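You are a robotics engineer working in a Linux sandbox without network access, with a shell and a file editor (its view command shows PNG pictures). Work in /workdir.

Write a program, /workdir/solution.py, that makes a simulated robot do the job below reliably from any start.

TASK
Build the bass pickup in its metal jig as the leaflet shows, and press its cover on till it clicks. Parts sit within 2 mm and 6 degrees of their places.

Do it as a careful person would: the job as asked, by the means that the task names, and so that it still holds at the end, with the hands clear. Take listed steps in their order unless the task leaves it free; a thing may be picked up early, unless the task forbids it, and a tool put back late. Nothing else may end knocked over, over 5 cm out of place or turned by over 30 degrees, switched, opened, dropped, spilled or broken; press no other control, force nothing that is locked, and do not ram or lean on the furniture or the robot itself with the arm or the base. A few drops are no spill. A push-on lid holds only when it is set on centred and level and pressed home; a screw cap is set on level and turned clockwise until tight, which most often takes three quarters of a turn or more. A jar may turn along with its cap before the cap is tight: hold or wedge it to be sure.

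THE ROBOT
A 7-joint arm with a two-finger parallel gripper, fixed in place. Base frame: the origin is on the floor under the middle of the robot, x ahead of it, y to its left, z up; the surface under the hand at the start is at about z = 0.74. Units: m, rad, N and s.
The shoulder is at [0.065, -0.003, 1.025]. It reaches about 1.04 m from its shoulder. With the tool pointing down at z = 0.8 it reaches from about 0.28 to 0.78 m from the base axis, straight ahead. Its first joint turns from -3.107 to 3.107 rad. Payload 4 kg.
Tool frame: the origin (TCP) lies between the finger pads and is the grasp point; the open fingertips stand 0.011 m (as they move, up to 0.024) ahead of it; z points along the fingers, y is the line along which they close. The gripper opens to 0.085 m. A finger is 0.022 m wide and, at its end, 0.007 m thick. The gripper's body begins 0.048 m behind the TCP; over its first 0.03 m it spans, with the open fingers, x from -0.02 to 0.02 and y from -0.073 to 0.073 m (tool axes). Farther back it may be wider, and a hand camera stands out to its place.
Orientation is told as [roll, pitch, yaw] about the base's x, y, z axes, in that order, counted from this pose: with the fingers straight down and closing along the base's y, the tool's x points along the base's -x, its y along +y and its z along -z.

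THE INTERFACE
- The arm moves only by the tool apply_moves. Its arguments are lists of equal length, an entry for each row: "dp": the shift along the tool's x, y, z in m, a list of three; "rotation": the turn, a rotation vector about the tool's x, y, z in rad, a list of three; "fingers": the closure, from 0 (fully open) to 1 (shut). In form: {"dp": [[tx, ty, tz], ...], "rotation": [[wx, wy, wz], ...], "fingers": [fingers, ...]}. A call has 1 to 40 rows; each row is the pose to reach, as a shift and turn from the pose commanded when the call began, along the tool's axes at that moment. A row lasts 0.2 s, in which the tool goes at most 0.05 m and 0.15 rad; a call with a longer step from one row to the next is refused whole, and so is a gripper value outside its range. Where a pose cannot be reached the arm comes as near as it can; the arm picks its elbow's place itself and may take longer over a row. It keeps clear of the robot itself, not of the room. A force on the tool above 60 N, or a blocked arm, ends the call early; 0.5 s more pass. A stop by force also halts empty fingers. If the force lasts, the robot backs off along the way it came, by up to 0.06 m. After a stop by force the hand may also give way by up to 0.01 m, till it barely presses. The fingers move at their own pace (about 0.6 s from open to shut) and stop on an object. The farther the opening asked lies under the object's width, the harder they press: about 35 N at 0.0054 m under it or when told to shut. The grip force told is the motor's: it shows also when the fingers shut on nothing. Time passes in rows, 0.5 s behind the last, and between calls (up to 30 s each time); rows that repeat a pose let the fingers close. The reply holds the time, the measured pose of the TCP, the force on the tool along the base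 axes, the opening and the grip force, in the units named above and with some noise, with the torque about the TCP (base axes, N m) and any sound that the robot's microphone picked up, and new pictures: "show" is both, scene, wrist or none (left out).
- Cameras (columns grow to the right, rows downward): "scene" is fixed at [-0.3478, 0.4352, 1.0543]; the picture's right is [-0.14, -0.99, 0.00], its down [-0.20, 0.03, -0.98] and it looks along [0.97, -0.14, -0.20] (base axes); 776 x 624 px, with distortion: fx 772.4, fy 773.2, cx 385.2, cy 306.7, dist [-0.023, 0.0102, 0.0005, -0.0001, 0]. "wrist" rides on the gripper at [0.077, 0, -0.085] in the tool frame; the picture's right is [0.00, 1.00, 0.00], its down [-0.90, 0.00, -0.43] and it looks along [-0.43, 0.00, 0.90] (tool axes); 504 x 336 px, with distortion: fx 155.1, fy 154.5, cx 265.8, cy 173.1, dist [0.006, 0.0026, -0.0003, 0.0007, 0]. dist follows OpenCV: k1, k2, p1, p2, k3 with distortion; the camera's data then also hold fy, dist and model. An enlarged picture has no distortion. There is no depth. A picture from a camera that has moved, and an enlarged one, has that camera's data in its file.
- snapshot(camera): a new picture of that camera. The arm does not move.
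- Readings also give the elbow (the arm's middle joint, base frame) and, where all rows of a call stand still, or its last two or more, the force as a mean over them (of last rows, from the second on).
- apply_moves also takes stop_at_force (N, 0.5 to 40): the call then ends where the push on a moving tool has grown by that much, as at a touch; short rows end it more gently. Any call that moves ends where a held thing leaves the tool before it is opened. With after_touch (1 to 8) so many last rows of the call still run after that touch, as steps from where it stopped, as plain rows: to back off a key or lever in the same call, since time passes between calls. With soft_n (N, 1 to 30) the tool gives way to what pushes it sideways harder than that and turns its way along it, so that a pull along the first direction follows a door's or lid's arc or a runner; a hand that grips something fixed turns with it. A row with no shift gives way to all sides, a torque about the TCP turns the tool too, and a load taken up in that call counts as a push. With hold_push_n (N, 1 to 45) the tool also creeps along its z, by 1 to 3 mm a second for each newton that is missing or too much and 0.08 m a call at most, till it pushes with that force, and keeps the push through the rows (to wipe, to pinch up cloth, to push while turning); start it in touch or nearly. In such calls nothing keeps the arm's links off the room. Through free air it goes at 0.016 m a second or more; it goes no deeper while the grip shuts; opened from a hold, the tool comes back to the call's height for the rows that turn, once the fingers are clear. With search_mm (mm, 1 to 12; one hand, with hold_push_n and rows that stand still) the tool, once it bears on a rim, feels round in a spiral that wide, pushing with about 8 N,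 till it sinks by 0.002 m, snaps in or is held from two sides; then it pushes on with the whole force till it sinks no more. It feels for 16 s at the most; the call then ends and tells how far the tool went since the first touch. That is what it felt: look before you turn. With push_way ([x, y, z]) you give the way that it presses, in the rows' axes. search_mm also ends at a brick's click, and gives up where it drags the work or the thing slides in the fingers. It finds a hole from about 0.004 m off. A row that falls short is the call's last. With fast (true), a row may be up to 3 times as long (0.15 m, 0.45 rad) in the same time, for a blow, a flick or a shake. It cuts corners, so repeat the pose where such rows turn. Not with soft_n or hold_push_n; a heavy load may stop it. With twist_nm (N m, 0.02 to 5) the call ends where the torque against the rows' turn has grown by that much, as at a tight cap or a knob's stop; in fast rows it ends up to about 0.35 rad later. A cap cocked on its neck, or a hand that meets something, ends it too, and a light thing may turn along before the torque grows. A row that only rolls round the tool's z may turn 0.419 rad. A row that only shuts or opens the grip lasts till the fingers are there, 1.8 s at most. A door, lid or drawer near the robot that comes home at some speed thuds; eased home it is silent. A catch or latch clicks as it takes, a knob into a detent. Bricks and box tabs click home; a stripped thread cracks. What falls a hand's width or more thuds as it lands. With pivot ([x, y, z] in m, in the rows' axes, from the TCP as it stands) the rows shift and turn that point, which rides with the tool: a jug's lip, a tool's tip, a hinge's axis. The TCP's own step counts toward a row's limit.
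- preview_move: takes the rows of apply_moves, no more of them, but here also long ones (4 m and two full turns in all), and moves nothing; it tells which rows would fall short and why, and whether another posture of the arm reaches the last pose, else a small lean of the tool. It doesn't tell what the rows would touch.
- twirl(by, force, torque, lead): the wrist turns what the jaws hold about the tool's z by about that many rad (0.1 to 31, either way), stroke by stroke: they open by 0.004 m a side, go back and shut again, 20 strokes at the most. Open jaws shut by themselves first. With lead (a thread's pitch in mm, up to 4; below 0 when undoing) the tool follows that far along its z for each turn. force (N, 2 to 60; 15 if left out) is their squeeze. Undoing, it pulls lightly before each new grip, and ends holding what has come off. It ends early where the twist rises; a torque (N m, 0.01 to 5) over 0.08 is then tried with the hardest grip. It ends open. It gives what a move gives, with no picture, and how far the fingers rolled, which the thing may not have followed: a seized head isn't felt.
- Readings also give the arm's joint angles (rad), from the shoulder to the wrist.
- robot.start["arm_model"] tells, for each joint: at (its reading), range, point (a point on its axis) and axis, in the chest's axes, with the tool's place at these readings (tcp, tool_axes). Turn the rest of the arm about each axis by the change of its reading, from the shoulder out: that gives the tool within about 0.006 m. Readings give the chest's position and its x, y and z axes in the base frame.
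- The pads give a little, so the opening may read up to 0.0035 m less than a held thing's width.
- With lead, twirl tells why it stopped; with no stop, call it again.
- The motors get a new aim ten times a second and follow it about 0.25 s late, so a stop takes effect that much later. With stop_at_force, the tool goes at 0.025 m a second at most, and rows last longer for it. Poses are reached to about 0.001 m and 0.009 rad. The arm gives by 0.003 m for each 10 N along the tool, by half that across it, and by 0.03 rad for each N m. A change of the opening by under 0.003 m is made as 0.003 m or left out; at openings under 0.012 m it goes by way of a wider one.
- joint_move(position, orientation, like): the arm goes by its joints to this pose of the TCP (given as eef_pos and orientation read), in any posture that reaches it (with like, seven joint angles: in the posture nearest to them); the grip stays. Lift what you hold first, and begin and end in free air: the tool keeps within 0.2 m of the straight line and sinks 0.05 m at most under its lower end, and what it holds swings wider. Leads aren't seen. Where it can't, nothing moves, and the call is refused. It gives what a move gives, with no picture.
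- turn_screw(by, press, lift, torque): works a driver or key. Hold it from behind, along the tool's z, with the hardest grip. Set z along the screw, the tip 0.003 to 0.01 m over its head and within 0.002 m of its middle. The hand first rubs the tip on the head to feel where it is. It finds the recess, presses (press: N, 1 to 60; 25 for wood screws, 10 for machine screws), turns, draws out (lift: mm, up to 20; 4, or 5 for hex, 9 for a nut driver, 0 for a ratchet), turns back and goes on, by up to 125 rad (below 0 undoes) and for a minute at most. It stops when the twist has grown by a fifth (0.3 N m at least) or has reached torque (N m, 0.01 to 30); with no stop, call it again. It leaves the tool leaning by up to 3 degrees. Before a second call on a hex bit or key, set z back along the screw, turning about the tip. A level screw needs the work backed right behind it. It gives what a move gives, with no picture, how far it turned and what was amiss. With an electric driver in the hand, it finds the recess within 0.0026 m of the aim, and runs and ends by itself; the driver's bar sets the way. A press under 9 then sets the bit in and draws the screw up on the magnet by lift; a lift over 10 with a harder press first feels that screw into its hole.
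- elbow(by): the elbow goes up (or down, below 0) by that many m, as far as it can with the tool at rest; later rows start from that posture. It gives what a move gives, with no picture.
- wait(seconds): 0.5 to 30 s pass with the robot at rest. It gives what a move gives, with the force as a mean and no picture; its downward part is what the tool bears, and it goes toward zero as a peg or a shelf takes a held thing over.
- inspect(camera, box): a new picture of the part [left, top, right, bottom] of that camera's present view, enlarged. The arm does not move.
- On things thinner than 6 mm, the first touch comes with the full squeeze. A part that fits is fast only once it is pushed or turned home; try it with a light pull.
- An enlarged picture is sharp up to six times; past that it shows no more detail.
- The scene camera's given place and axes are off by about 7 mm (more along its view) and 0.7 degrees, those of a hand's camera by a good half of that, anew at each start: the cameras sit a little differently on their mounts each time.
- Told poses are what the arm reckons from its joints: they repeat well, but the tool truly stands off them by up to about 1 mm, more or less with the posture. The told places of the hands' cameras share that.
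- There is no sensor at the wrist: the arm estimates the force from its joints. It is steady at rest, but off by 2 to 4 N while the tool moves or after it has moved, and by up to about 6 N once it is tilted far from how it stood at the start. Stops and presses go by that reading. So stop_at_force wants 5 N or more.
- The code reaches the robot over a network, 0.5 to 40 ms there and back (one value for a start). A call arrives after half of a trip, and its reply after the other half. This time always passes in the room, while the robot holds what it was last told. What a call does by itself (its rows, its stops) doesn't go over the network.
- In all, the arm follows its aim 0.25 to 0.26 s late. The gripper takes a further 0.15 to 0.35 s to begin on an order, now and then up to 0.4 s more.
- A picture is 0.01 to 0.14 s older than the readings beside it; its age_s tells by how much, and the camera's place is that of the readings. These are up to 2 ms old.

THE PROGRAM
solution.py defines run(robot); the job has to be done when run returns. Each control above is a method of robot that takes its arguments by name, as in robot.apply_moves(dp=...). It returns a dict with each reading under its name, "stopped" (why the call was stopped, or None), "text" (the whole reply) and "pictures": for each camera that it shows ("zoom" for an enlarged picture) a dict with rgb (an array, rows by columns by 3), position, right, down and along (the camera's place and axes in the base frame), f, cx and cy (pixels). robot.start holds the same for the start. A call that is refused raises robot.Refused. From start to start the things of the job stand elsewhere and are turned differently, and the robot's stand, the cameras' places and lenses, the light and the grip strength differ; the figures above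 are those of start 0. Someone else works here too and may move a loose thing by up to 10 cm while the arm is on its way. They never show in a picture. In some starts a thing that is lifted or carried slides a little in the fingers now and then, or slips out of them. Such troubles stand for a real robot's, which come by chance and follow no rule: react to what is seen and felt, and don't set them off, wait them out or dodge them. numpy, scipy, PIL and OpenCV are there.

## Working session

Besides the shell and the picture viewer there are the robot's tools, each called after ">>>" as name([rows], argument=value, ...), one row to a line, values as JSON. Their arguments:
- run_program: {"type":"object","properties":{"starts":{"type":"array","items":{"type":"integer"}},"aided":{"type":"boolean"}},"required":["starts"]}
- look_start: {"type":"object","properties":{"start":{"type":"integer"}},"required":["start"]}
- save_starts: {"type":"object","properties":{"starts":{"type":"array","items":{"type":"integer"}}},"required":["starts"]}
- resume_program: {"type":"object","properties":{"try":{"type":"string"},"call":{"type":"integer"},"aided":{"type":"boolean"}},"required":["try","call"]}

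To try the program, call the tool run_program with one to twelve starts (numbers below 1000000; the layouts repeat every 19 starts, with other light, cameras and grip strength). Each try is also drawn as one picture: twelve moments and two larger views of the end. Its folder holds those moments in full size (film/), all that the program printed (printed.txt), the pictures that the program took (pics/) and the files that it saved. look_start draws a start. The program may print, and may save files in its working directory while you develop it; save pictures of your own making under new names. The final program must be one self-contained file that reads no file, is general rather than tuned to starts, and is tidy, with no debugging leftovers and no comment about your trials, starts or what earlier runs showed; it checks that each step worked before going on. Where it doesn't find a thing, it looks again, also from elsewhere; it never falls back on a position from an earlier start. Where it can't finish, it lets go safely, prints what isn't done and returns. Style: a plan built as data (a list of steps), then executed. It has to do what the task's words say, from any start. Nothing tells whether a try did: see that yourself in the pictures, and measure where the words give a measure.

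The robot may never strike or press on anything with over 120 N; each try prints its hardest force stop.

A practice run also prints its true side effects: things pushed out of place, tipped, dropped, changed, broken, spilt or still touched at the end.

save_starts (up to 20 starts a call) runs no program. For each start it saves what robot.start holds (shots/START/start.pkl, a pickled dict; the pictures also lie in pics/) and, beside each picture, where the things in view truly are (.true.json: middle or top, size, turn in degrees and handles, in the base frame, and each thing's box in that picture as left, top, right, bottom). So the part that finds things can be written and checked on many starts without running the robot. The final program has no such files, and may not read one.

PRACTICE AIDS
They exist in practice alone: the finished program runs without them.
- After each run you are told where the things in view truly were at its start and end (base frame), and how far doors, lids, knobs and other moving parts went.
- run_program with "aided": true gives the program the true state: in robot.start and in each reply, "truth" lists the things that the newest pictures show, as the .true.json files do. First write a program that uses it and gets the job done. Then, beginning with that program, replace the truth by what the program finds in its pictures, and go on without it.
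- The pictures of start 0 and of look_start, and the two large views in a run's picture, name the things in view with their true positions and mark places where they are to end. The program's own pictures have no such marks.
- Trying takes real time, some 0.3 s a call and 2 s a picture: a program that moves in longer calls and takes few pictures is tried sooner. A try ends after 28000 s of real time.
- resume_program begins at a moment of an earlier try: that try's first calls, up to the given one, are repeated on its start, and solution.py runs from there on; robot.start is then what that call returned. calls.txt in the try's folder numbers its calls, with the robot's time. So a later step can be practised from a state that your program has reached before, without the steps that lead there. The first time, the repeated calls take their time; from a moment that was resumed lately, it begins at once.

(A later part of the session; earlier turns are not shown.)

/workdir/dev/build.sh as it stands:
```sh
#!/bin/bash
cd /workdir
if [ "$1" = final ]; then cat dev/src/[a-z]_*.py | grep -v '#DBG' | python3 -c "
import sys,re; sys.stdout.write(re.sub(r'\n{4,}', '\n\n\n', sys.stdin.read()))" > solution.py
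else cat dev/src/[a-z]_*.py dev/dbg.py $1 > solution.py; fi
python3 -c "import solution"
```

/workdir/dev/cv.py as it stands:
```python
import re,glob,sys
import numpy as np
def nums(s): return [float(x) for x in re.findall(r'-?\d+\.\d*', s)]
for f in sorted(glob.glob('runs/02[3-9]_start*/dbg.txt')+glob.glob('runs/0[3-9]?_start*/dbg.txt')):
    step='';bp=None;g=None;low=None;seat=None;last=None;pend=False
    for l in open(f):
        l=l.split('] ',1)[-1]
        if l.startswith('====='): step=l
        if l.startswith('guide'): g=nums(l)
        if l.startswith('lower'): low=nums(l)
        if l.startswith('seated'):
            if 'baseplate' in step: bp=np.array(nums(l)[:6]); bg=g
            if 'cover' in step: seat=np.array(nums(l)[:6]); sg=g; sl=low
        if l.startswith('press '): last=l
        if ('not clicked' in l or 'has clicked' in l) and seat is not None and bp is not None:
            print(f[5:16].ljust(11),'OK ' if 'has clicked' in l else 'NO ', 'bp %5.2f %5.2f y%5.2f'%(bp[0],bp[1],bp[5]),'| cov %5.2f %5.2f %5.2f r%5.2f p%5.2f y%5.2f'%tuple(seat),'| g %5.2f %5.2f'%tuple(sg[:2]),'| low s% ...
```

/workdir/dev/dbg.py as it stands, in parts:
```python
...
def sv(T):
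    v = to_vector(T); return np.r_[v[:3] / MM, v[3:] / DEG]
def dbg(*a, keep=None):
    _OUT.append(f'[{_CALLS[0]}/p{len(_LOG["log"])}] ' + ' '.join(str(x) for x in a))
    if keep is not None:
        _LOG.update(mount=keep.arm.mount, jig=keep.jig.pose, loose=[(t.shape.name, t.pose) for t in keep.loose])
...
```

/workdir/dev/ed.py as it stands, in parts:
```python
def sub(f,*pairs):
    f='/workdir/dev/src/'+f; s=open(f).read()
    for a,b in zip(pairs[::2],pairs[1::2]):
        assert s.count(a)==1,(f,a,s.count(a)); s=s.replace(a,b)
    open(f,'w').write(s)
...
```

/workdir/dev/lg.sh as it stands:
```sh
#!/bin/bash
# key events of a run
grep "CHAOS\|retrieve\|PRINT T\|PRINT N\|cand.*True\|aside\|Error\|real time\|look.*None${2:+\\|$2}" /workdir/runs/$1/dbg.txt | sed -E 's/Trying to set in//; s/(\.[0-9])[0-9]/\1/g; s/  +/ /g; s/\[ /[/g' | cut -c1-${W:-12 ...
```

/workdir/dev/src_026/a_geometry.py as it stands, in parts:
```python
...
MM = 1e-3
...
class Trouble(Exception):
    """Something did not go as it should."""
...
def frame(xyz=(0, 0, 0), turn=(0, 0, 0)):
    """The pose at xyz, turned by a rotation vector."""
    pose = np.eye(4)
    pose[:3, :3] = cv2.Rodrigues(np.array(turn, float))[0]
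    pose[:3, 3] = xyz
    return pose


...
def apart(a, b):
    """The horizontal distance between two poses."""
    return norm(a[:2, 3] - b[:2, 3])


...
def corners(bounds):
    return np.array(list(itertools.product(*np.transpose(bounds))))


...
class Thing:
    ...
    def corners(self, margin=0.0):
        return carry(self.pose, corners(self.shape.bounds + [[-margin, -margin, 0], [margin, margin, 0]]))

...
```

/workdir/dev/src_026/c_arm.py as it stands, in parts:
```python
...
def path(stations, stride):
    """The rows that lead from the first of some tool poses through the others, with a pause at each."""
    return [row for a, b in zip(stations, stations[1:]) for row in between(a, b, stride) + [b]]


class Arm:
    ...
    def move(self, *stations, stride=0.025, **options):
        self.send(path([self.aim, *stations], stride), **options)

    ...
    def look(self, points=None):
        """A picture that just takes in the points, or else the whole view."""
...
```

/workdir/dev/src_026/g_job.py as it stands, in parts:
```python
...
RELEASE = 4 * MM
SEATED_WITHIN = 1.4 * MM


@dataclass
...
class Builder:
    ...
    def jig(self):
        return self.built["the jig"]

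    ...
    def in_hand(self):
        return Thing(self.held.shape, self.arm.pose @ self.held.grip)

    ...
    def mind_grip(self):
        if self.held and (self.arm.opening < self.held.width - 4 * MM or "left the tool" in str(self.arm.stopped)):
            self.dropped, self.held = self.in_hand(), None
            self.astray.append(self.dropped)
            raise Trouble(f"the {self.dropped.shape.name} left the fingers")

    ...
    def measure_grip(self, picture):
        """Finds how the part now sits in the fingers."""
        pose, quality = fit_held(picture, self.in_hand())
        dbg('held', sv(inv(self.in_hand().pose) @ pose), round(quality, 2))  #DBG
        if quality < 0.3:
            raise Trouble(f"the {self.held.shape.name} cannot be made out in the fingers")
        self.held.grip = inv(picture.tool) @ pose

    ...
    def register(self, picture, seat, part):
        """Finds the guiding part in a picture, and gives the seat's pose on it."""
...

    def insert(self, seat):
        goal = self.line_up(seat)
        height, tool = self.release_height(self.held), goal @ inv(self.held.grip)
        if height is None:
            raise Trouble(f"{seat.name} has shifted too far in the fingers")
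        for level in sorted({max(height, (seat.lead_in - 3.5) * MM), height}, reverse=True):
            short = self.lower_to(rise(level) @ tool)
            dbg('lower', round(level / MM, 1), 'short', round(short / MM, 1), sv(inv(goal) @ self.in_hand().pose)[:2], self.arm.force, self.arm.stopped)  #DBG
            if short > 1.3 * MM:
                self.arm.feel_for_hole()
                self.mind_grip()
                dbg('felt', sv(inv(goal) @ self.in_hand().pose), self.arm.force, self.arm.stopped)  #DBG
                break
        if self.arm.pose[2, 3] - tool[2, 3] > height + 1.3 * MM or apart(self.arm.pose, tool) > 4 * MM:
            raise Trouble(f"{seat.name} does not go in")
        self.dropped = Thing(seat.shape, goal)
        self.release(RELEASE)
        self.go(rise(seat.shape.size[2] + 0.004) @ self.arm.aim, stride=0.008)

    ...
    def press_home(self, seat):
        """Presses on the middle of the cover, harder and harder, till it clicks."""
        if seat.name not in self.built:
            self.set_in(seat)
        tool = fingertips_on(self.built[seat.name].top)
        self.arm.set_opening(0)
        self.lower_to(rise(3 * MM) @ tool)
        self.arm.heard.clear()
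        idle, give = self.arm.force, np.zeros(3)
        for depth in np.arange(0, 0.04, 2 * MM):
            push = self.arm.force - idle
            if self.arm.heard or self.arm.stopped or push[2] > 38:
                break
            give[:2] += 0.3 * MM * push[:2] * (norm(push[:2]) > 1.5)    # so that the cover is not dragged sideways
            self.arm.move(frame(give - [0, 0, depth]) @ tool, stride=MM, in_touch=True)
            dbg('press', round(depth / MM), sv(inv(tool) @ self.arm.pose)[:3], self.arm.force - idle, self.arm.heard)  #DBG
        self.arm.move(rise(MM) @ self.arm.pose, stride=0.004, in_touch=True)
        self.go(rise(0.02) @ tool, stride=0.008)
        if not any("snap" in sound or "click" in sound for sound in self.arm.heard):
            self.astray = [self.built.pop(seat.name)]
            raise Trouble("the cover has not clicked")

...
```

```bash
cd /workdir && W=140 dev/lg.sh 025_start22 | head -24; diff dev/src_024/g_job.py dev/src_026/g_job.py | head -80
```

```text
[64/p26] aside [435.9 554.6 739.5 0. 0. 135.3] 1.8 [-1.2 -2.5 6. ]
[343/p86] PRINT the cover: no cover is where the hand can take it.
[350/p89] retrieve cover [571.2 255.1 739.6 0. 0. 45.0] None
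[356/p92] cand 0.02 0.3 0.6 [500.6 401.5 748.9 7.6 18.4 134.3] True
[356/p92] retrieve cover [503.8 405.6 739.5 0. 0. -44.8] [500.6 401.5 748.9 7.6 18.4 134.3]
[361/p92] PRINT the cover: the cover left the fingers.
[369/p95] cand 0.02 0.4 0.4 [508. 376.5 764.1 -3.4 -5.6 143.3] True
[369/p95] cand 0.02 0.4 0.4 [508.0 376.5 764.0 -3.5 -5.7 143.3] True
[369/p95] cand 0.02 0.4 0.3 [509.1 377.8 763.4 -6.1 -10.6 142.7] True
[369/p95] cand 0.02 0.4 0.3 [510.0 377.0 763.4 -10.0 -9.0 143.2] True
[369/p95] cand 0.02 0.4 0.4 [507.5 376.0 763.9 -2.7 -3.5 143.4] True
[369/p95] cand 0.02 0.4 0.3 [508.9 378. 763.2 -5.4 -11.0 142.6] True
[369/p95] cand 0.02 0.4 0.3 [508.7 378.3 762.8 -4.2 -12.2 142.3] True
[369/p95] cand 0.02 0.3 0.3 [507.4 375.9 763.8 -2.6 -3.0 143.5 ] True
[369/p95] cand 0.02 0.3 0.3 [505.5 372.1 762.6 -0.1 13.3 142.0] True
[369/p95] cand 0.02 0.3 0.3 [506.6 374.2 763.4 -2.0 4.6 142.8] True
[369/p95] cand 0.02 0.3 0.3 [506.4 373.1 763.3 -2.5 7.9 142.8] True
[369/p95] cand 0.02 0.3 0.4 [507.6 375.9 763.8 -2.6 -3.4 143.5 ] True
[369/p95] cand 0.02 0.3 0.4 [508.2 376.6 764.1 -4.1 -6.0 143.3] True
[369/p95] cand 0.02 0.3 0.3 [506.8 376.1 763.6 0.6 -3.5 143.4 ] True
[369/p95] cand 0.02 0.3 0.3 [509.2 377.4 763.7 -6.5 -9.6 143.0] True
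[369/p95] cand 0.02 0.3 0.3 [507.1 374.9 763.1 -3.0 0.7 143.4] True
[369/p95] cand 0.02 0.3 0.2 [499.4 367.5 774.4 14.6 45.4 135.6] True
[369/p95] cand 0.02 0.3 0.2 [498.5 369.1 773.4 21.4 39.5 136.3] True
203,204c203,205
<         self.loose = seen + [old for old in self.loose if not gone(picture, self.mat, old) and not twin(old, seen)]
<         return seen
---
>         things = seen + [old for old in self.loose if not gone(picture, self.mat, old) and not twin(old, seen)]
>         self.loose = [thing for thing in things if not piece_of(thing, things)]
>         return [thing for thing in seen if thing in self.loose]
222a224,233
>     def push_for(self, thing):
>         """A push that brings a thing to where it can be taken, or None. Poles would topple or roll."""
>         others = self.standing(but=thing)
>         for push in pushes(thing, others, self.room) if thing.shape.kind is not POLE else ():
>             moved = Thing(thing.shape, push.shift @ thing.pose)
>             if (self.mat.margin(moved.middle) > 0.05 and not any(np.allclose(push.tool, tool, atol=0.01) for tool in self.failed)
>                     and best_grasp(moved, others, self.room, heading(self.jig.pose), [], self.serves, 15)):
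>                 return push
>         return None
> 
227c238
<         """The grasp to go for next: of a part of this kind, or else of a part that hems one in."""
---
>         """What to go for next: a grasp of a part of this kind, or else of one that hems it in, or else a push."""
235c246
<         return next(filter(None, map(self.grasp_for, in_the_way)), None)
---
>         return next(filter(None, itertools.chain(map(self.grasp_for, in_the_way), map(self.push_for, parts))), None)
241,242c252,253
<             grasp = self.choose(kind)
<             if not grasp:
---
>             choice = self.choose(kind)
>             if not choice:
248,252c259,263
<             self.failed.append(grasp.tool)
<             self.travel(grasp.tool, grasp.opening)
<             picture = self.arm.look(grasp.thing.corners(0.04))
<             thing = twin(grasp.thing, self.notice(picture))
<             dbg('look', grasp.thing.shape.name, sv(grasp.thing.pose), thing and sv(inv(grasp.thing.pose) @ thing.pose)[:2])  #DBG
---
>             self.failed.append(choice.tool)
>             self.travel(choice.tool, choice.opening)
>             picture = self.arm.look(choice.thing.corners(0.04))
>             thing = twin(choice.thing, self.notice(picture))
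>             dbg('look', choice.thing.shape.name, sv(choice.thing.pose), thing and sv(inv(choice.thing.pose) @ thing.pose)[:2])  #DBG
254,255c265,266
<                 self.loose = [other for other in self.loose if other is not grasp.thing]
<                 if gone(picture, self.mat, grasp.thing):
---
>                 self.loose = [other for other in self.loose if other is not choice.thing]
>                 if gone(picture, self.mat, choice.thing):
257c268
<                 return self.astray.append(grasp.thing)
---
>                 return self.astray.append(choice.thing)
259,260c270
<             grasp = self.grasp_for(thing)
<             if grasp:
---
>             if grasp := self.grasp_for(thing):
261a272,273
>             if push := self.push_for(thing):
>                 self.slide(push)
297a310,320
>     def slide(self, push):
>         dbg('push', sv(inv(push.thing.pose) @ push.tool), sv(push.shift)[:2])  #DBG
>         self.failed.append(push.tool)
>         self.travel(push.tool, push.opening)
>         if self.lower_to(push.tool) > 2 * MM:
>             raise Trouble(f"the fingers met something beside the {push.thing.shape.name}")
>         self.arm.move(push.shift @ push.tool, stride=0.004, stop_at_force=10)
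>         push.thing.pose = frame((*(self.arm.pose - push.tool)[:2, 3], 0)) @ push.thing.pose
>         self.go(frame(-4 * MM * push.shift[:3, 3] / norm(push.shift[:3, 3])) @ self.arm.pose, stride=0.004)
>         self.lift()
> 
350c373
<         edges = guide.shape.edges
---
>         landmarks = guide.shape.edges
352,353c375,377
<             edges = np.vstack([edges, carry_edges(inv(guide.pose) @ self.jig.pose, JIG.edges)])
```

```bash
cd /workdir && ls runs/ | tail -22 | tr '\n' ' '; ls runs/025_start22; W=140 dev/lg.sh 025_start22 | grep -v cand | tail -22; grep -n "seated\|touch" runs/025_start22/dbg.txt | tail -12 | cut -c1-110
```

```text
024_start20 024_start21 024_start24 024_start26 024_start31 024_start32 024_start34 024_start35 024_start36 025_start22 025_start35 025_start36 026_start22 026_start23 026_start25 026_start27 026_start28 026_start29 026_start30 026_start33 026_start37 026_start54 calls.txt
dbg.txt
film
film.png
log.pkl
pics
printed.txt
solution.py
[64/p26] aside [435.9 554.6 739.5 0. 0. 135.3] 1.8 [-1.2 -2.5 6. ]
[343/p86] PRINT the cover: no cover is where the hand can take it.
[350/p89] retrieve cover [571.2 255.1 739.6 0. 0. 45.0] None
[356/p92] retrieve cover [503.8 405.6 739.5 0. 0. -44.8] [500.6 401.5 748.9 7.6 18.4 134.3]
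[361/p92] PRINT the cover: the cover left the fingers.
[369/p95] retrieve cover [500.2 401.2 797.3 -14.9 6.0 -44.5] None
[375/p98] retrieve cover [500.6 401.5 748.9 7.6 18.4 134.3] None
[398/p103] PRINT the cover: the cover does not go in.
[406/p105] PRINT the cover: the cover does not go in.
[416/p108] PRINT the cover: the cover does not go in.
[426/p111] PRINT the cover: the cover does not go in.
[434/p113] PRINT the cover: the cover does not go in.
[442/p115] PRINT the cover: the cover does not go in.
[446/p115] aside [423.1 342.4 739.5 0. 0. -44.6] 24.2 [-1.5 -1. 1.9]
[450/p115] PRINT Not done: set in the cover; press the cover till it clicks; take the hand away.
[450/p115] real time 1396 cpu 227
157:[219/p56] seated [ 0.26  0.07  0.15  0.   -0.   -0.  ] 0.9
158:[222/p56] touch 0.49 [-3.2 -1.8  6.3]
175:[240/p60] seated [ 0.1   0.02  0.14 -0.   -0.    0.  ] 0.9
176:[243/p60] touch 0.29 [-1.3 -3.9  5.3]
193:[261/p64] seated [ 0.25 -0.01  0.11  0.    0.   -0.  ] 0.87
194:[264/p64] touch 0.3 [-3.4 -2.1  9.6]
211:[282/p68] seated [-0.02 -0.26  0.13  0.    0.   -0.  ] 0.88
212:[285/p68] touch 0.3 [-3.4 -1.9  6.1]
229:[304/p72] seated [ 0.44 -0.38  0.07 -0.    0.    0.  ] 0.9
230:[307/p72] touch 0.3 [-2.5 -2.1  7.9]
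251:[327/p77] seated [-0.17 -0.21  0.11  0.    0.    0.  ] 0.89
252:[330/p77] touch -0.0 [-4.1 -1.5  7.2]
```

View /workdir/runs/025_start22/film.png

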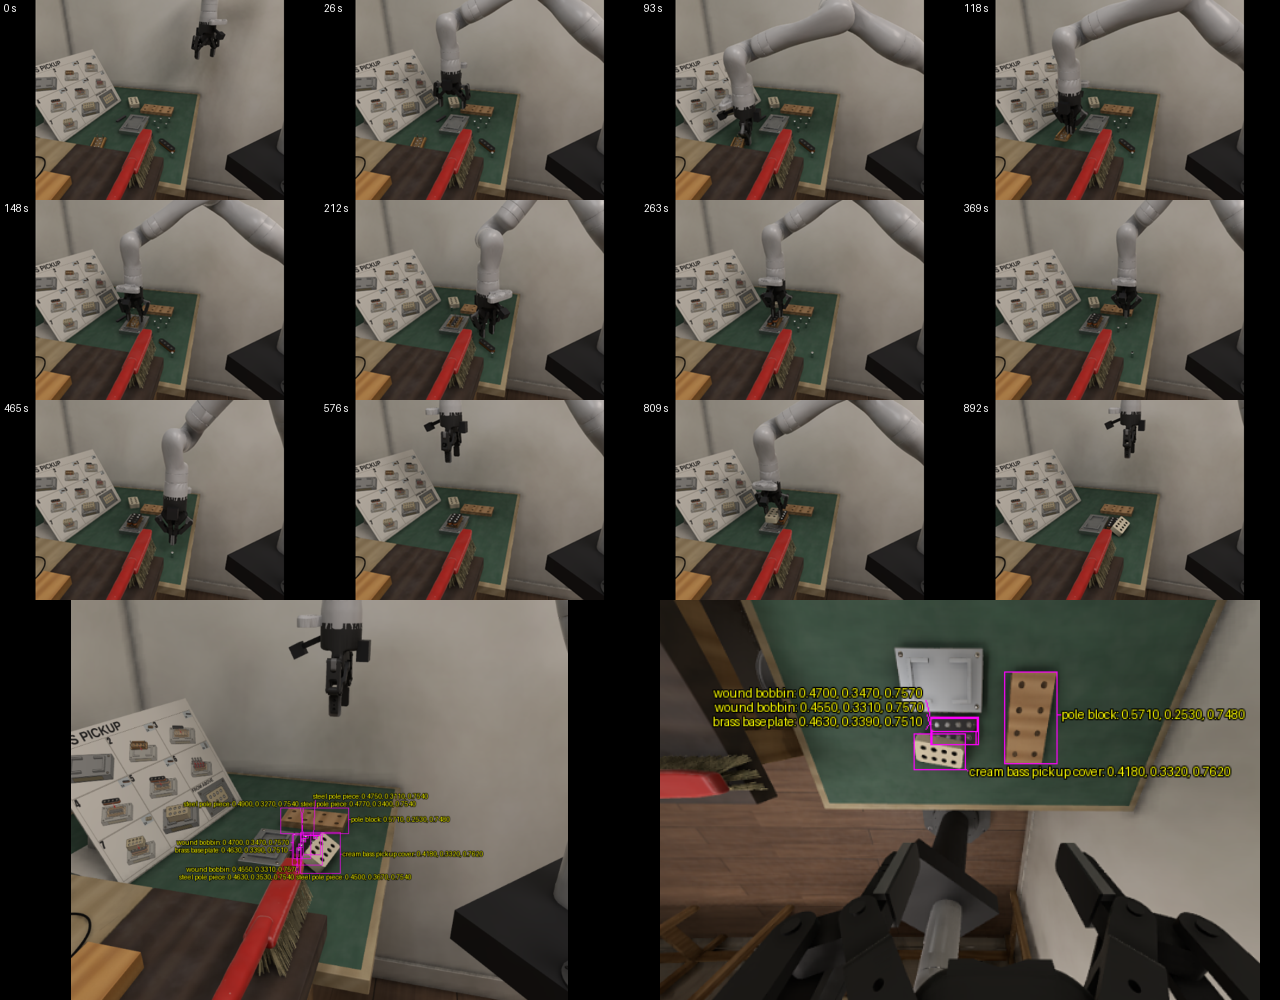

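```bash
cd /workdir && python3 - <<'E'
import sys; sys.path.insert(0,'dev')
from ed import *
sub('g_job',
'''SEATED_WITHIN = 1.4 * MM
''','''SEATED_WITHIN = 1.4 * MM
HELD_UP = 1.8 * MM
''',
'''            if short > 1.3 * MM:
''','''            if short > HELD_UP:
''',
'''height + 1.3 * MM or apart(self.arm.pose, tool) > 4 * MM:
            raise Trouble(f"{seat.name} does not go in")
''','''height + HELD_UP or apart(self.arm.pose, tool) > 4 * MM:
            raise Trouble(f"{seat.name} does not go in")
        if self.built[seat.guide] is self.jig:
            self.centre(seat)
''',
'''    def insert(self, seat):
''','''    def centre(self, seat):
        """Shares out the play that the held part has between the jig's rails."""
        for _ in range(3):
            picture = self.arm.look(self.in_hand().corners(seat.surround))
            self.measure_grip(picture)
            miss = (self.register(picture, seat, self.in_hand()) - self.in_hand().pose)[:2, 3]
            dbg('centre', sv(inv(self.jig.pose) @ frame((*miss, 0)) @ self.jig.pose)[:2], self.arm.force)  #DBG
            if not 0.3 * MM < norm(miss) < 2 * MM:
                break
            self.arm.move(frame((*miss, 0)) @ self.arm.aim, in_touch=True)
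            self.mind_grip()

    def insert(self, seat):
''',
'push[2] > 38','push[2] > 32')
E
cat dev/ed.py | head -20; dev/build.sh; cat dev/x_chaos.py; cat dev/dbg.py
```

```text
def sub(f,*pairs):
    f='/workdir/dev/src/'+f; s=open(f).read()
    for a,b in zip(pairs[::2],pairs[1::2]):
        assert s.count(a)==1,(f,a,s.count(a)); s=s.replace(a,b)
    open(f,'w').write(s)
def cut(f,a,b,new):
    f='/workdir/dev/src/'+f; s=open(f).read(); assert s.count(a)==1,(f,a,s.count(a)); i=s.index(a); j=s.index(b,i+1) if b else len(s)
    open(f,'w').write(s[:i]+new+s[j:])

# ---- practice only: lets parts go on purpose while they are carried
_go = Builder.go; _ST = dict(rng=None, done={})
def _chaos_go(self, *stations, **options):
    arm = self.arm
    if self.held and not options and self.seat:
        if _ST['rng'] is None: _ST['rng'] = np.random.default_rng(int(abs(self.jig.pose[0, 3]) * 1e8))
        rng = _ST['rng']; rows = path([arm.aim, *stations], 0.025)
        to_jig = apart(rows[-1] @ self.held.grip, self.jig.pose) < 0.04
        if self.seat.name not in _ST['done'] and to_jig and 3 < len(rows) < 40:
            _ST['done'][self.seat.name] = 1
            if rng.random() < (_CHAOS[0] if self.held.shape is POLE else _CHAOS[1]):
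                near = [i for i, r in enumerate(rows) if apart(r @ self.held.grip, self.jig.pose) < 0.12]
                k = int(rng.choice(near if rng.random() < _CHAOS[2] else range(len(rows)))); k = max(0, k - 2)
                rows = (rows + [rows[-1]] * 4)[:k + 4]
                moves = np.array([to_vector(inv(arm.aim) @ r) for r in rows]); w = 1 - min(.085, self.held.width + .008) / .085
                arm.take_readings(arm.robot.apply_moves(dp=moves[:, :3].tolist(), rotation=moves[:, 3:].tolist(), fingers=[1] * k + [w] * 4))
                arm.aim = arm.pose; arm.stopped = 'left the tool'; arm.asked = 0
                dbg('CHAOS', self.seat.name, sv(inv(self.jig.pose) @ self.in_hand().pose)); self.mind_grip()
    _go(self, *stations, **options)
Builder.go = _chaos_go
_CHAOS = (0.2, 0.85, 0.7)


# ---- development harness
import pickle, traceback, builtins, time as _time
np.set_printoptions(precision=2, suppress=True, linewidth=200)
_LOG = dict(log=[], states=[], truth=[]); _OUT = []; _CALLS = [0]
def sv(T):
    v = to_vector(T); return np.r_[v[:3] / MM, v[3:] / DEG]
def dbg(*a, keep=None):
    _OUT.append(f'[{_CALLS[0]}/p{len(_LOG["log"])}] ' + ' '.join(str(x) for x in a))
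    if keep is not None:
        _LOG.update(mount=keep.arm.mount, jig=keep.jig.pose, loose=[(t.shape.name, t.pose) for t in keep.loose])
def print(*a):
    dbg('PRINT', *a)
    if not str(a[0]).startswith('strays'): builtins.print(*a)
_look = Arm.look
def _logged_look(self, points=None):
    p = _look(self, points); _CALLS[0] += 1
    _LOG['log'].append(dict(tag='over' if points is None else 'zoom', tool=p.tool, opening=p.opening, f=p.f, cx=p.centre[0] + .5, cy=p.centre[1] + .5, call=_CALLS[0]))
    _LOG.setdefault('m0', self.mount); _LOG['mount'] = self.mount
    return p
Arm.look = _logged_look
_take = Arm.take_readings
def _logged_take(self, reply):
    _take(self, reply); _CALLS[0] += hasattr(self, 'aim')
    if reply.get('stopped') or 'heard' in reply or 'short' in reply['text']: dbg('   !', reply.get('stopped'), reply.get('heard'), reply['text'][:300].split('time:')[0].replace('\n', ' | '))
    if 'truth' in reply: _LOG['truth'].append((_CALLS[0], reply['truth']))
Arm.take_readings = _logged_take
_run = run
def run(robot):
    t0 = _time.time()
    try: _run(robot)
    except Exception: dbg(traceback.format_exc()); builtins.print(traceback.format_exc()[-400:])
    finally:
        dbg('real time', round(_time.time() - t0), 'cpu', round(_time.process_time()))
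        open('dbg.txt', 'w').write('\n'.join(_OUT) + '\n'); pickle.dump(_LOG, open('log.pkl', 'wb'))Traceback (most recent call last):
  File "<stdin>", line 3, in <module>
  File "/workdir/dev/ed.py", line 2, in sub
    f='/workdir/dev/src/'+f; s=open(f).read()
                               ~~~~^^^
FileNotFoundError: [Errno 2] No such file or directory: '/workdir/dev/src/g_job'
```

```bash
cd /workdir && python3 - <<'E'
import sys; sys.path.insert(0,'dev')
from ed import *
sub('g_job.py',
'''SEATED_WITHIN = 1.4 * MM
''','''SEATED_WITHIN = 1.4 * MM
HELD_UP = 1.8 * MM
''',
'''            if short > 1.3 * MM:
''','''            if short > HELD_UP:
''',
'''height + 1.3 * MM or apart(self.arm.pose, tool) > 4 * MM:
            raise Trouble(f"{seat.name} does not go in")
''','''height + HELD_UP or apart(self.arm.pose, tool) > 4 * MM:
            raise Trouble(f"{seat.name} does not go in")
        if self.built[seat.guide] is self.jig:
            self.centre(seat)
''',
'''    def insert(self, seat):
''','''    def centre(self, seat):
        """Shares out the play that the held part has between the jig's rails."""
        for _ in range(3):
            picture = self.arm.look(self.in_hand().corners(seat.surround))
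            self.measure_grip(picture)
            miss = (self.register(picture, seat, self.in_hand()) - self.in_hand().pose)[:2, 3]
            dbg('centre', sv(inv(self.jig.pose) @ frame((*miss, 0)) @ self.jig.pose)[:2], self.arm.force)  #DBG
            if not 0.3 * MM < norm(miss) < 2 * MM:
                break
            self.arm.move(frame((*miss, 0)) @ self.arm.aim, in_touch=True)
            self.mind_grip()

    def insert(self, seat):
''',
'push[2] > 38','push[2] > 32')
E
dev/build.sh
```

```text
(no output)
```

>>> run_program(starts=[28,37,36,30], aided=true)

```text
start 28: the program ran to its end; ended at 521 s after 348 calls; force stops 0; side effects: none; picture: runs/027_start28/film.png
truly, at the start (base frame, m): brass baseplate middle [0.268, 0.448, 0.751], turned -62.0 degrees; grey ferrite bar middle [0.155, 0.467, 0.744], turned -78.0 degrees; wound bobbin middle [0.467, 0.568, 0.746], turned 23.0 degrees; wound bobbin middle [0.349, 0.292, 0.746], turned 144.0 degrees; steel pole piece middle [0.397, 0.417, 0.751], turned 146.0 degrees; steel pole piece middle [0.312, 0.62, 0.751], turned -28.0 degrees; steel pole piece middle [0.527, 0.259, 0.751], turned -73.0 degrees; steel pole piece middle [0.502, 0.52, 0.751], turned -34.0 degrees; steel pole piece middle [0.613, 0.451, 0.751], turned 86.0 degrees; steel pole piece middle [0.479, 0.46, 0.751], turned 96.0 degrees; steel pole piece middle [0.419, 0.605, 0.751], turned -84.0 degrees; steel pole piece middle [0.441, 0.557, 0.751], turned -53.0 degrees; cream bass pickup cover middle [0.623, 0.32, 0.751], turned -23.0 degrees; pole block middle [0.465, 0.359, 0.748], turned -45.0 degrees
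truly, at the end (base frame, m): brass baseplate middle [0.398, 0.512, 0.769], turned -45.0 degrees; wound bobbin middle [0.391, 0.504, 0.775], turned 135.0 degrees; wound bobbin middle [0.406, 0.52, 0.775], turned 135.0 degrees; steel pole piece middle [0.384, 0.511, 0.772], turned -147.0 degrees; steel pole piece middle [0.413, 0.513, 0.772], turned -29.0 degrees; steel pole piece middle [0.399, 0.527, 0.772], turned -86.0 degrees; steel pole piece middle [0.397, 0.497, 0.772], turned -26.0 degrees; steel pole piece middle [0.37, 0.524, 0.772], turned 70.0 degrees; steel pole piece middle [0.411, 0.484, 0.772], turned 98.0 degrees; steel pole piece middle [0.386, 0.54, 0.772], turned -80.0 degrees; steel pole piece middle [0.426, 0.5, 0.772], turned -14.0 degrees; cream bass pickup cover middle [0.398, 0.512, 0.772], turned -45.0 degrees; pole block middle [0.465, 0.359, 0.748], turned -45.0 degrees
The pickup is built and its cover has clicked.

start 37: the program ran to its end; ended at 554 s after 348 calls; force stops 0; side effects: none; picture: runs/027_start37/film.png
truly, at the start (base frame, m): brass baseplate middle [0.538, 0.592, 0.751], turned 142.0 degrees; grey ferrite bar middle [0.333, 0.387, 0.744], turned -47.0 degrees; wound bobbin middle [0.25, 0.447, 0.746], turned -26.0 degrees; wound bobbin middle [0.318, 0.598, 0.746], turned -59.0 degrees; steel pole piece middle [0.696, 0.27, 0.751], turned 41.0 degrees; steel pole piece middle [0.653, 0.432, 0.751], turned 22.0 degrees; steel pole piece middle [0.595, 0.525, 0.751], turned 114.0 degrees; steel pole piece middle [0.663, 0.372, 0.751], turned -76.0 degrees; steel pole piece middle [0.355, 0.409, 0.751], turned -130.0 degrees; steel pole piece middle [0.424, 0.358, 0.751], turned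 18.0 degrees; steel pole piece middle [0.458, 0.567, 0.751], turned 73.0 degrees; steel pole piece middle [0.412, 0.29, 0.751], turned 121.0 degrees; cream bass pickup cover middle [0.49, 0.212, 0.751], turned 159.0 degrees; pole block middle [0.571, 0.324, 0.748], turned -45.0 degrees
truly, at the end (base frame, m): brass baseplate middle [0.504, 0.476, 0.769], turned 135.0 degrees; wound bobbin middle [0.512, 0.484, 0.775], turned 135.0 degrees; wound bobbin middle [0.496, 0.469, 0.775], turned 135.0 degrees; steel pole piece middle [0.492, 0.505, 0.772], turned 51.0 degrees; steel pole piece middle [0.489, 0.476, 0.772], turned 5.0 degrees; steel pole piece middle [0.476, 0.489, 0.772], turned -175.0 degrees; steel pole piece middle [0.503, 0.462, 0.772], turned -5.0 degrees; steel pole piece middle [0.516, 0.449, 0.772], turned -116.0 degrees; steel pole piece middle [0.519, 0.477, 0.772], turned 26.0 degrees; steel pole piece middle [0.505, 0.491, 0.772], turned 79.0 degrees; steel pole piece middle [0.532, 0.464, 0.772], turned 123.0 degrees; cream bass pickup cover middle [0.504, 0.476, 0.772], turned 135.0 degrees; pole block middle [0.571, 0.324, 0.748], turned -45.0 degrees
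Trying to set in the baseplate: the baseplate left the fingers.
The pickup is built and its cover has clicked.

start 36: the program ran to its end; ended at 743 s after 417 calls; force stops 0; side effects: none; picture: runs/027_start36/film.png
truly, at the start (base frame, m): brass baseplate middle [0.375, 0.309, 0.751], turned -148.0 degrees; grey ferrite bar middle [0.266, 0.391, 0.744], turned -38.0 degrees; wound bobbin middle [0.456, 0.223, 0.746], turned 48.0 degrees; wound bobbin middle [0.34, 0.514, 0.746], turned -148.0 degrees; steel pole piece middle [0.49, 0.308, 0.751], turned 144.0 degrees; steel pole piece middle [0.3, 0.413, 0.751], turned 58.0 degrees; steel pole piece middle [0.61, 0.312, 0.751], turned 92.0 degrees; steel pole piece middle [0.654, 0.373, 0.751], turned 23.0 degrees; steel pole piece middle [0.669, 0.181, 0.751], turned 48.0 degrees; steel pole piece middle [0.617, 0.375, 0.751], turned -175.0 degrees; steel pole piece middle [0.5, 0.14, 0.751], turned 60.0 degrees; steel pole piece middle [0.747, 0.2, 0.751], turned -68.0 degrees; cream bass pickup cover middle [0.7, 0.101, 0.751], turned -124.0 degrees; pole block middle [0.607, 0.218, 0.748], turned -45.0 degrees; hand brush middle [0.156, 0.558, 0.889], turned -43.0 degrees
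truly, at the end (base frame, m): brass baseplate middle [0.54, 0.37, 0.769], turned -45.0 degrees; wound bobbin middle [0.548, 0.378, 0.775], turned 135.0 degrees; wound bobbin middle [0.532, 0.363, 0.775], turned -45.0 degrees; steel pole piece middle [0.555, 0.372, 0.772], turned 152.0 degrees; steel pole piece middle [0.512, 0.383, 0.772], turned -177.0 degrees; steel pole piece middle [0.568, 0.358, 0.772], turned 90.0 degrees; steel pole piece middle [0.552, 0.342, 0.772], turned 25.0 degrees; steel pole piece middle [0.528, 0.398, 0.772], turned 43.0 degrees; steel pole piece middle [0.525, 0.369, 0.772], turned -90.0 degrees; steel pole piece middle [0.541, 0.385, 0.772], turned 58.0 degrees; steel pole piece middle [0.539, 0.356, 0.772], turned -56.0 degrees; cream bass pickup cover middle [0.54, 0.37, 0.772], turned -45.0 degrees; pole block middle [0.607, 0.218, 0.748], turned -45.0 degrees
Trying to set in the ferrite bar: the ferrite bar has shifted too far in the fingers.
Trying to set in the rear bobbin: the rear bobbin does not go in.
Trying to set in the rear bobbin: the rear bobbin does not go in.
The pickup is built and its cover has clicked.

start 30: the program ran to its end; ended at 479 s after 328 calls; force stops 0; side effects: none; picture: runs/027_start30/film.png
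truly, at the start (base frame, m): brass baseplate middle [0.246, 0.644, 0.751], turned 153.0 degrees; grey ferrite bar middle [0.268, 0.37, 0.744], turned 148.0 degrees; wound bobbin middle [0.378, 0.508, 0.746], turned 144.0 degrees; wound bobbin middle [0.146, 0.456, 0.746], turned -81.0 degrees; steel pole piece middle [0.326, 0.608, 0.751], turned 151.0 degrees; steel pole piece middle [0.16, 0.342, 0.751], turned 118.0 degrees; steel pole piece middle [0.285, 0.167, 0.751], turned 64.0 degrees; steel pole piece middle [0.471, 0.251, 0.751], turned -148.0 degrees; steel pole piece middle [0.292, 0.313, 0.751], turned 68.0 degrees; steel pole piece middle [0.437, 0.433, 0.751], turned -121.0 degrees; steel pole piece middle [0.246, 0.304, 0.751], turned -167.0 degrees; steel pole piece middle [0.396, 0.391, 0.751], turned -86.0 degrees; cream bass pickup cover middle [0.48, 0.398, 0.751], turned 50.0 degrees; pole block middle [0.394, 0.289, 0.748], turned -45.0 degrees
truly, at the end (base frame, m): brass baseplate middle [0.328, 0.441, 0.769], turned -45.0 degrees; wound bobbin middle [0.335, 0.449, 0.775], turned 135.0 degrees; wound bobbin middle [0.32, 0.433, 0.775], turned -45.0 degrees; steel pole piece middle [0.327, 0.427, 0.772], turned 149.0 degrees; steel pole piece middle [0.356, 0.429, 0.772], turned 119.0 degrees; steel pole piece middle [0.315, 0.469, 0.772], turned 54.0 degrees; steel pole piece middle [0.313, 0.44, 0.772], turned -155.0 degrees; steel pole piece middle [0.342, 0.442, 0.772], turned 59.0 degrees; steel pole piece middle [0.329, 0.456, 0.772], turned -121.0 degrees; steel pole piece middle [0.34, 0.413, 0.772], turned 175.0 degrees; steel pole piece middle [0.3, 0.454, 0.772], turned -83.0 degrees; cream bass pickup cover middle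 [0.328, 0.441, 0.772], turned 135.0 degrees; pole block middle [0.394, 0.289, 0.748], turned -45.0 degrees
The pickup is built and its cover has clicked.
```

```bash
cd /workdir && f(){ sed -E 's/  +/ /g; s/\[ /[/g' | cut -c1-140; }; python3 dev/cv.py | tail -4; grep -h "centre" runs/027_*/dbg.txt | f; awk '/set in the ferrite/{p=1} /front bobbin/{p=0} p' runs/027_start36/dbg.txt | grep -v "travel\|cand" | f
```

```text
027_start28 OK  bp -0.01 -0.06 y-0.22 | cov  0.01 -0.10  0.13 r-0.25 p-0.25 y 0.42 | g -0.07  0.16 | low s 0.2  0.08  0.39 | F 23
027_start30 OK  bp  0.48 -0.25 y 0.06 | cov  0.36  0.09  0.17 r-0.21 p-0.33 y 0.08 | g  0.03  0.06 | low s 0.2 -0.19  0.02 | F 24
027_start36 OK  bp  0.05  0.09 y 0.12 | cov  0.39  0.34 -0.21 r-0.37 p-0.15 y 0.17 | g  0.34 -0.02 | low s 0.6 -0.02  0.44 | F 22
027_start37 OK  bp  0.26  0.10 y-0.18 | cov  0.08  0.37  0.04 r-0.06 p-0.21 y 0.17 | g -0.20  0.13 | low s 0.2  0.02 -0.36 | F 21
[63/p29] centre [0.01 0.07] [-3.8 0.4 0.5]
[327/p80] centre [-0.31 -0.27] [-2.8 1.2 0.2]
[329/p81] centre [-0.23 -0.1 ] [-3.1 1.1 0.2]
[59/p28] centre [-0.27 0.41] [0.5 -0.2 -1.4]
[61/p29] centre [0.22 -0.42] [0.1 -0.3 -2.1]
[63/p30] centre [0.26 -0.42] [0.2 -0.5 -2. ]
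[310/p79] centre [-0.12 -0.23] [0.4 0.1 1.4]
[60/p28] centre [0.04 0.49] [2. 1. 0.]
[62/p29] centre [-0.46 -0.42] [1.8 0.1 1.1]
[64/p30] centre [-0.25 -0.41] [2. 0.1 1.1]
[398/p94] centre [-0.15 -0.25] [1.2 -0.8 0.5]
[77/p32] centre [0.09 0.09] [-1.1 -1.9 -1.1]
[324/p81] centre [0.11 0.48] [0.8 -1.8 2.7]
[326/p82] centre [0.09 0.46] [0.8 -1.6 3.1]
[328/p83] centre [-0.01 -0.33] [-1.3 -3. 0.8]
[68/p31] ===== set in the ferrite bar
[70/p32] look ferrite bar [265.39 391.96 739.17 0. -0. 142.01] [0.27 1.24]
[70/p32] pick [-4.15 0.5 35.45 1.48 -147.92 5.17] cost 13.2 open 23 slant 32
[74/p32] shut 11.2 [0.1 0.1 -0.4] [-0.38 0.1 0.27 -0.08 -0.28 0.11]
[78/p32] aside [300.77 348.69 739.06 0. 0. 135.04] 0.8 [-0.3 -0.6 3.8]
[83/p33] look ferrite bar [300.77 348.69 739.06 0. 0. 135.04] [-0.14 -0.03]
[83/p33] pick [-9.32 -0. 27.5 0. -180. 0. ] cost 2.6 open 23 slant 0
[87/p33] shut 11.2 [1.7 -0.8 -0.4] [-0.26 -0.05 0.6 -0.06 0. -0.26]
[90/p34] held [0.09 -0.04 0.06 0.02 -0.44 -0.05] 0.76
[90/p34] guide [0.08 0.18 -0. -0. -0. 0. ] 0.86
[90/p34] off [0.05 0.02 31.58 0.14 -0.32 -0. ]
[92/p35] held [-0.04 -0.03 -0.01 0.03 0. 0.02] 0.8
[92/p35] guide [0.49 0.11 -0. -0. 0. -0.01] 0.79
[92/p35] off [-0.75 -0.13 6.73 -0.06 -0.03 0.03]
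[92/p35] PRINT Trying to set in the ferrite bar: the ferrite bar has shifted too far in the fingers.
[96/p35] aside [442.19 348.78 739.06 0. 0. -44.96] 1.5 [0.5 0.4 1.9]
[101/p36] look ferrite bar [442.19 348.78 739.06 0. 0. -44.96] [0.23 0.09]
[101/p36] pick [-0. 0. 27.5 0. 180. 0. ] cost 0.0 open 23 slant 0
[105/p36] shut 10.8 [1. -1.1 0.2] [-0.33 0.07 -0.13 0. -0.11 0.1 ]
[108/p37] held [0.2 -0.05 0.12 0.01 -0.52 -0.17] 0.81
[108/p37] guide [0.04 0.12 -0.02 -0. -0. -0.01] 0.82
[108/p37] off [0.21 -0.11 31.15 0.12 -0.57 -0.22]
[110/p38] held [-0.06 -0.03 -0.02 -0. 0.15 0.05] 0.82
[110/p38] guide [0.19 0.18 -0. -0. -0. -0.04] 0.81
[110/p38] off [-0.44 -0.25 6.62 0. -0.08 -0.13]
[111/p38] lower 1.5 short 0.4 [-0.58 -0.11] [-0.3 -0.3 0.2] None
[114/p39] guide [0.28 0.17 0.01 -0. -0. -0.08] 0.87
[114/p39] seated [-0.32 -0.05 0.26 0.28 -0.68 0.34] 0.74
[117/p39] touch 0.1 [-0.5 -0.3 5.4]
[118/p39] ===== set in the rear bobbin
[121/p40] look bobbin [455.55 222.91 739.18 0. -0. 47.57] [-1.04 -0.01]
[121/p40] pick [0. 0. 30.26 0. -180. -0. ] cost 0.6 open 33 slant 0
[125/p40] shut 21.2 [1.5 0. 0.3] [-0.07 0.26 0.69 -0.11 0. -0.17]
[128/p41] held [-1.93 0.05 -0.43 -0.02 1.19 -0.15] 0.58
[128/p41] guide [0.22 0.23 -0.01 0. -0. 0.03] 0.75
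[128/p41] off [-2.02 -0.33 22.85 -0.19 1.3 -0.18]
[130/p42] held [0.09 -0.02 -0.15 -0.02 0.03 -0.06] 0.64
[130/p42] guide [0.3 -0.02 -0.01 0. -0. -0.01] 0.74
[130/p42] off [0.29 0.76 15.37 0.13 0.42 0.15]
[131/p42] lower 8.5 short 5.9 [0.28 1.16] [0.2 -1.6 9.8] None
[132/p42] ! stopped in row 3: it sank and bears again, or is held from two sides; the commanded pose is now the measured one None 
[132/p42] felt [4.81 0.74 3.73 0.76 -2.1 -0.4 ] [1. -0.9 -0.4] stopped in row 3: it sank and bears again, or is held from two sides; the com
[132/p42] PRINT Trying to set in the rear bobbin: the rear bobbin does not go in.
[135/p43] held [0.05 0.03 -0.26 -0.01 1.13 0.05] 0.67
[135/p43] guide [0.12 0.31 -0. 0. -0. -0.12] 0.74
[135/p43] off [0.1 0.37 23.18 0.07 0.86 0.19]
[137/p44] held [0.11 -0.03 -0.1 -0.02 0.08 -0.03] 0.66
[137/p44] guide [-0.09 0.52 -0. 0. -0. 0.03] 0.75
[137/p44] off [0.01 0.29 14.37 -0.06 0.02 0.06]
[138/p44] lower 8.5 short -0.0 [-0.2 0.08] [0.8 1.2 -0.1] None
[139/p44] lower 0.0 short 2.7 [-0.35 0.23] [-0.5 1.7 4.4] None
[140/p44] ! stopped in row 3: it sank and bears again, or is held from two sides; the commanded pose is now the measured one None 
[140/p44] felt [-0.04 -0.26 2.48 1.27 0.41 -1.61] [1.6 1.2 0.1] stopped in row 3: it sank and bears again, or is held from two sides; the co
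[140/p44] PRINT Trying to set in the rear bobbin: the rear bobbin does not go in.
[143/p45] held [0.07 0. -0.14 -0. 0.46 0.16] 0.67
[143/p45] guide [0.85 -0.06 0. 0. -0. -0.52] 0.68
[143/p45] off [-1.31 -0.08 23.02 0.17 0.49 0.77]
[145/p46] held [0.13 -0.02 -0.09 -0.02 0.07 0.02] 0.69
[145/p46] guide [1.07 0.09 0.01 0. -0. -0.45] 0.67
[145/p46] off [0.01 -0.06 13.82 0.21 0.04 -0.19]
[146/p46] lower 8.5 short -0.4 [-0.76 0.18] [-1.5 1.6 -1.1] None
[147/p46] lower 0.0 short 2.2 [-0.99 0.13] [-1.2 1.7 1.9] None
[148/p46] felt [-1.08 0.06 1.72 1.24 -0.03 -1.06] [1.7 2.7 8.7] None
[152/p47] guide [1.17 -0.59 -0.01 0. -0. -0.01] 0.72
[152/p47] seated [-0.13 0.27 0.33 -0.13 -0.1 -0.06] 0.72
[155/p47] touch 0.31 [-0.3 -1.8 7.7]
```

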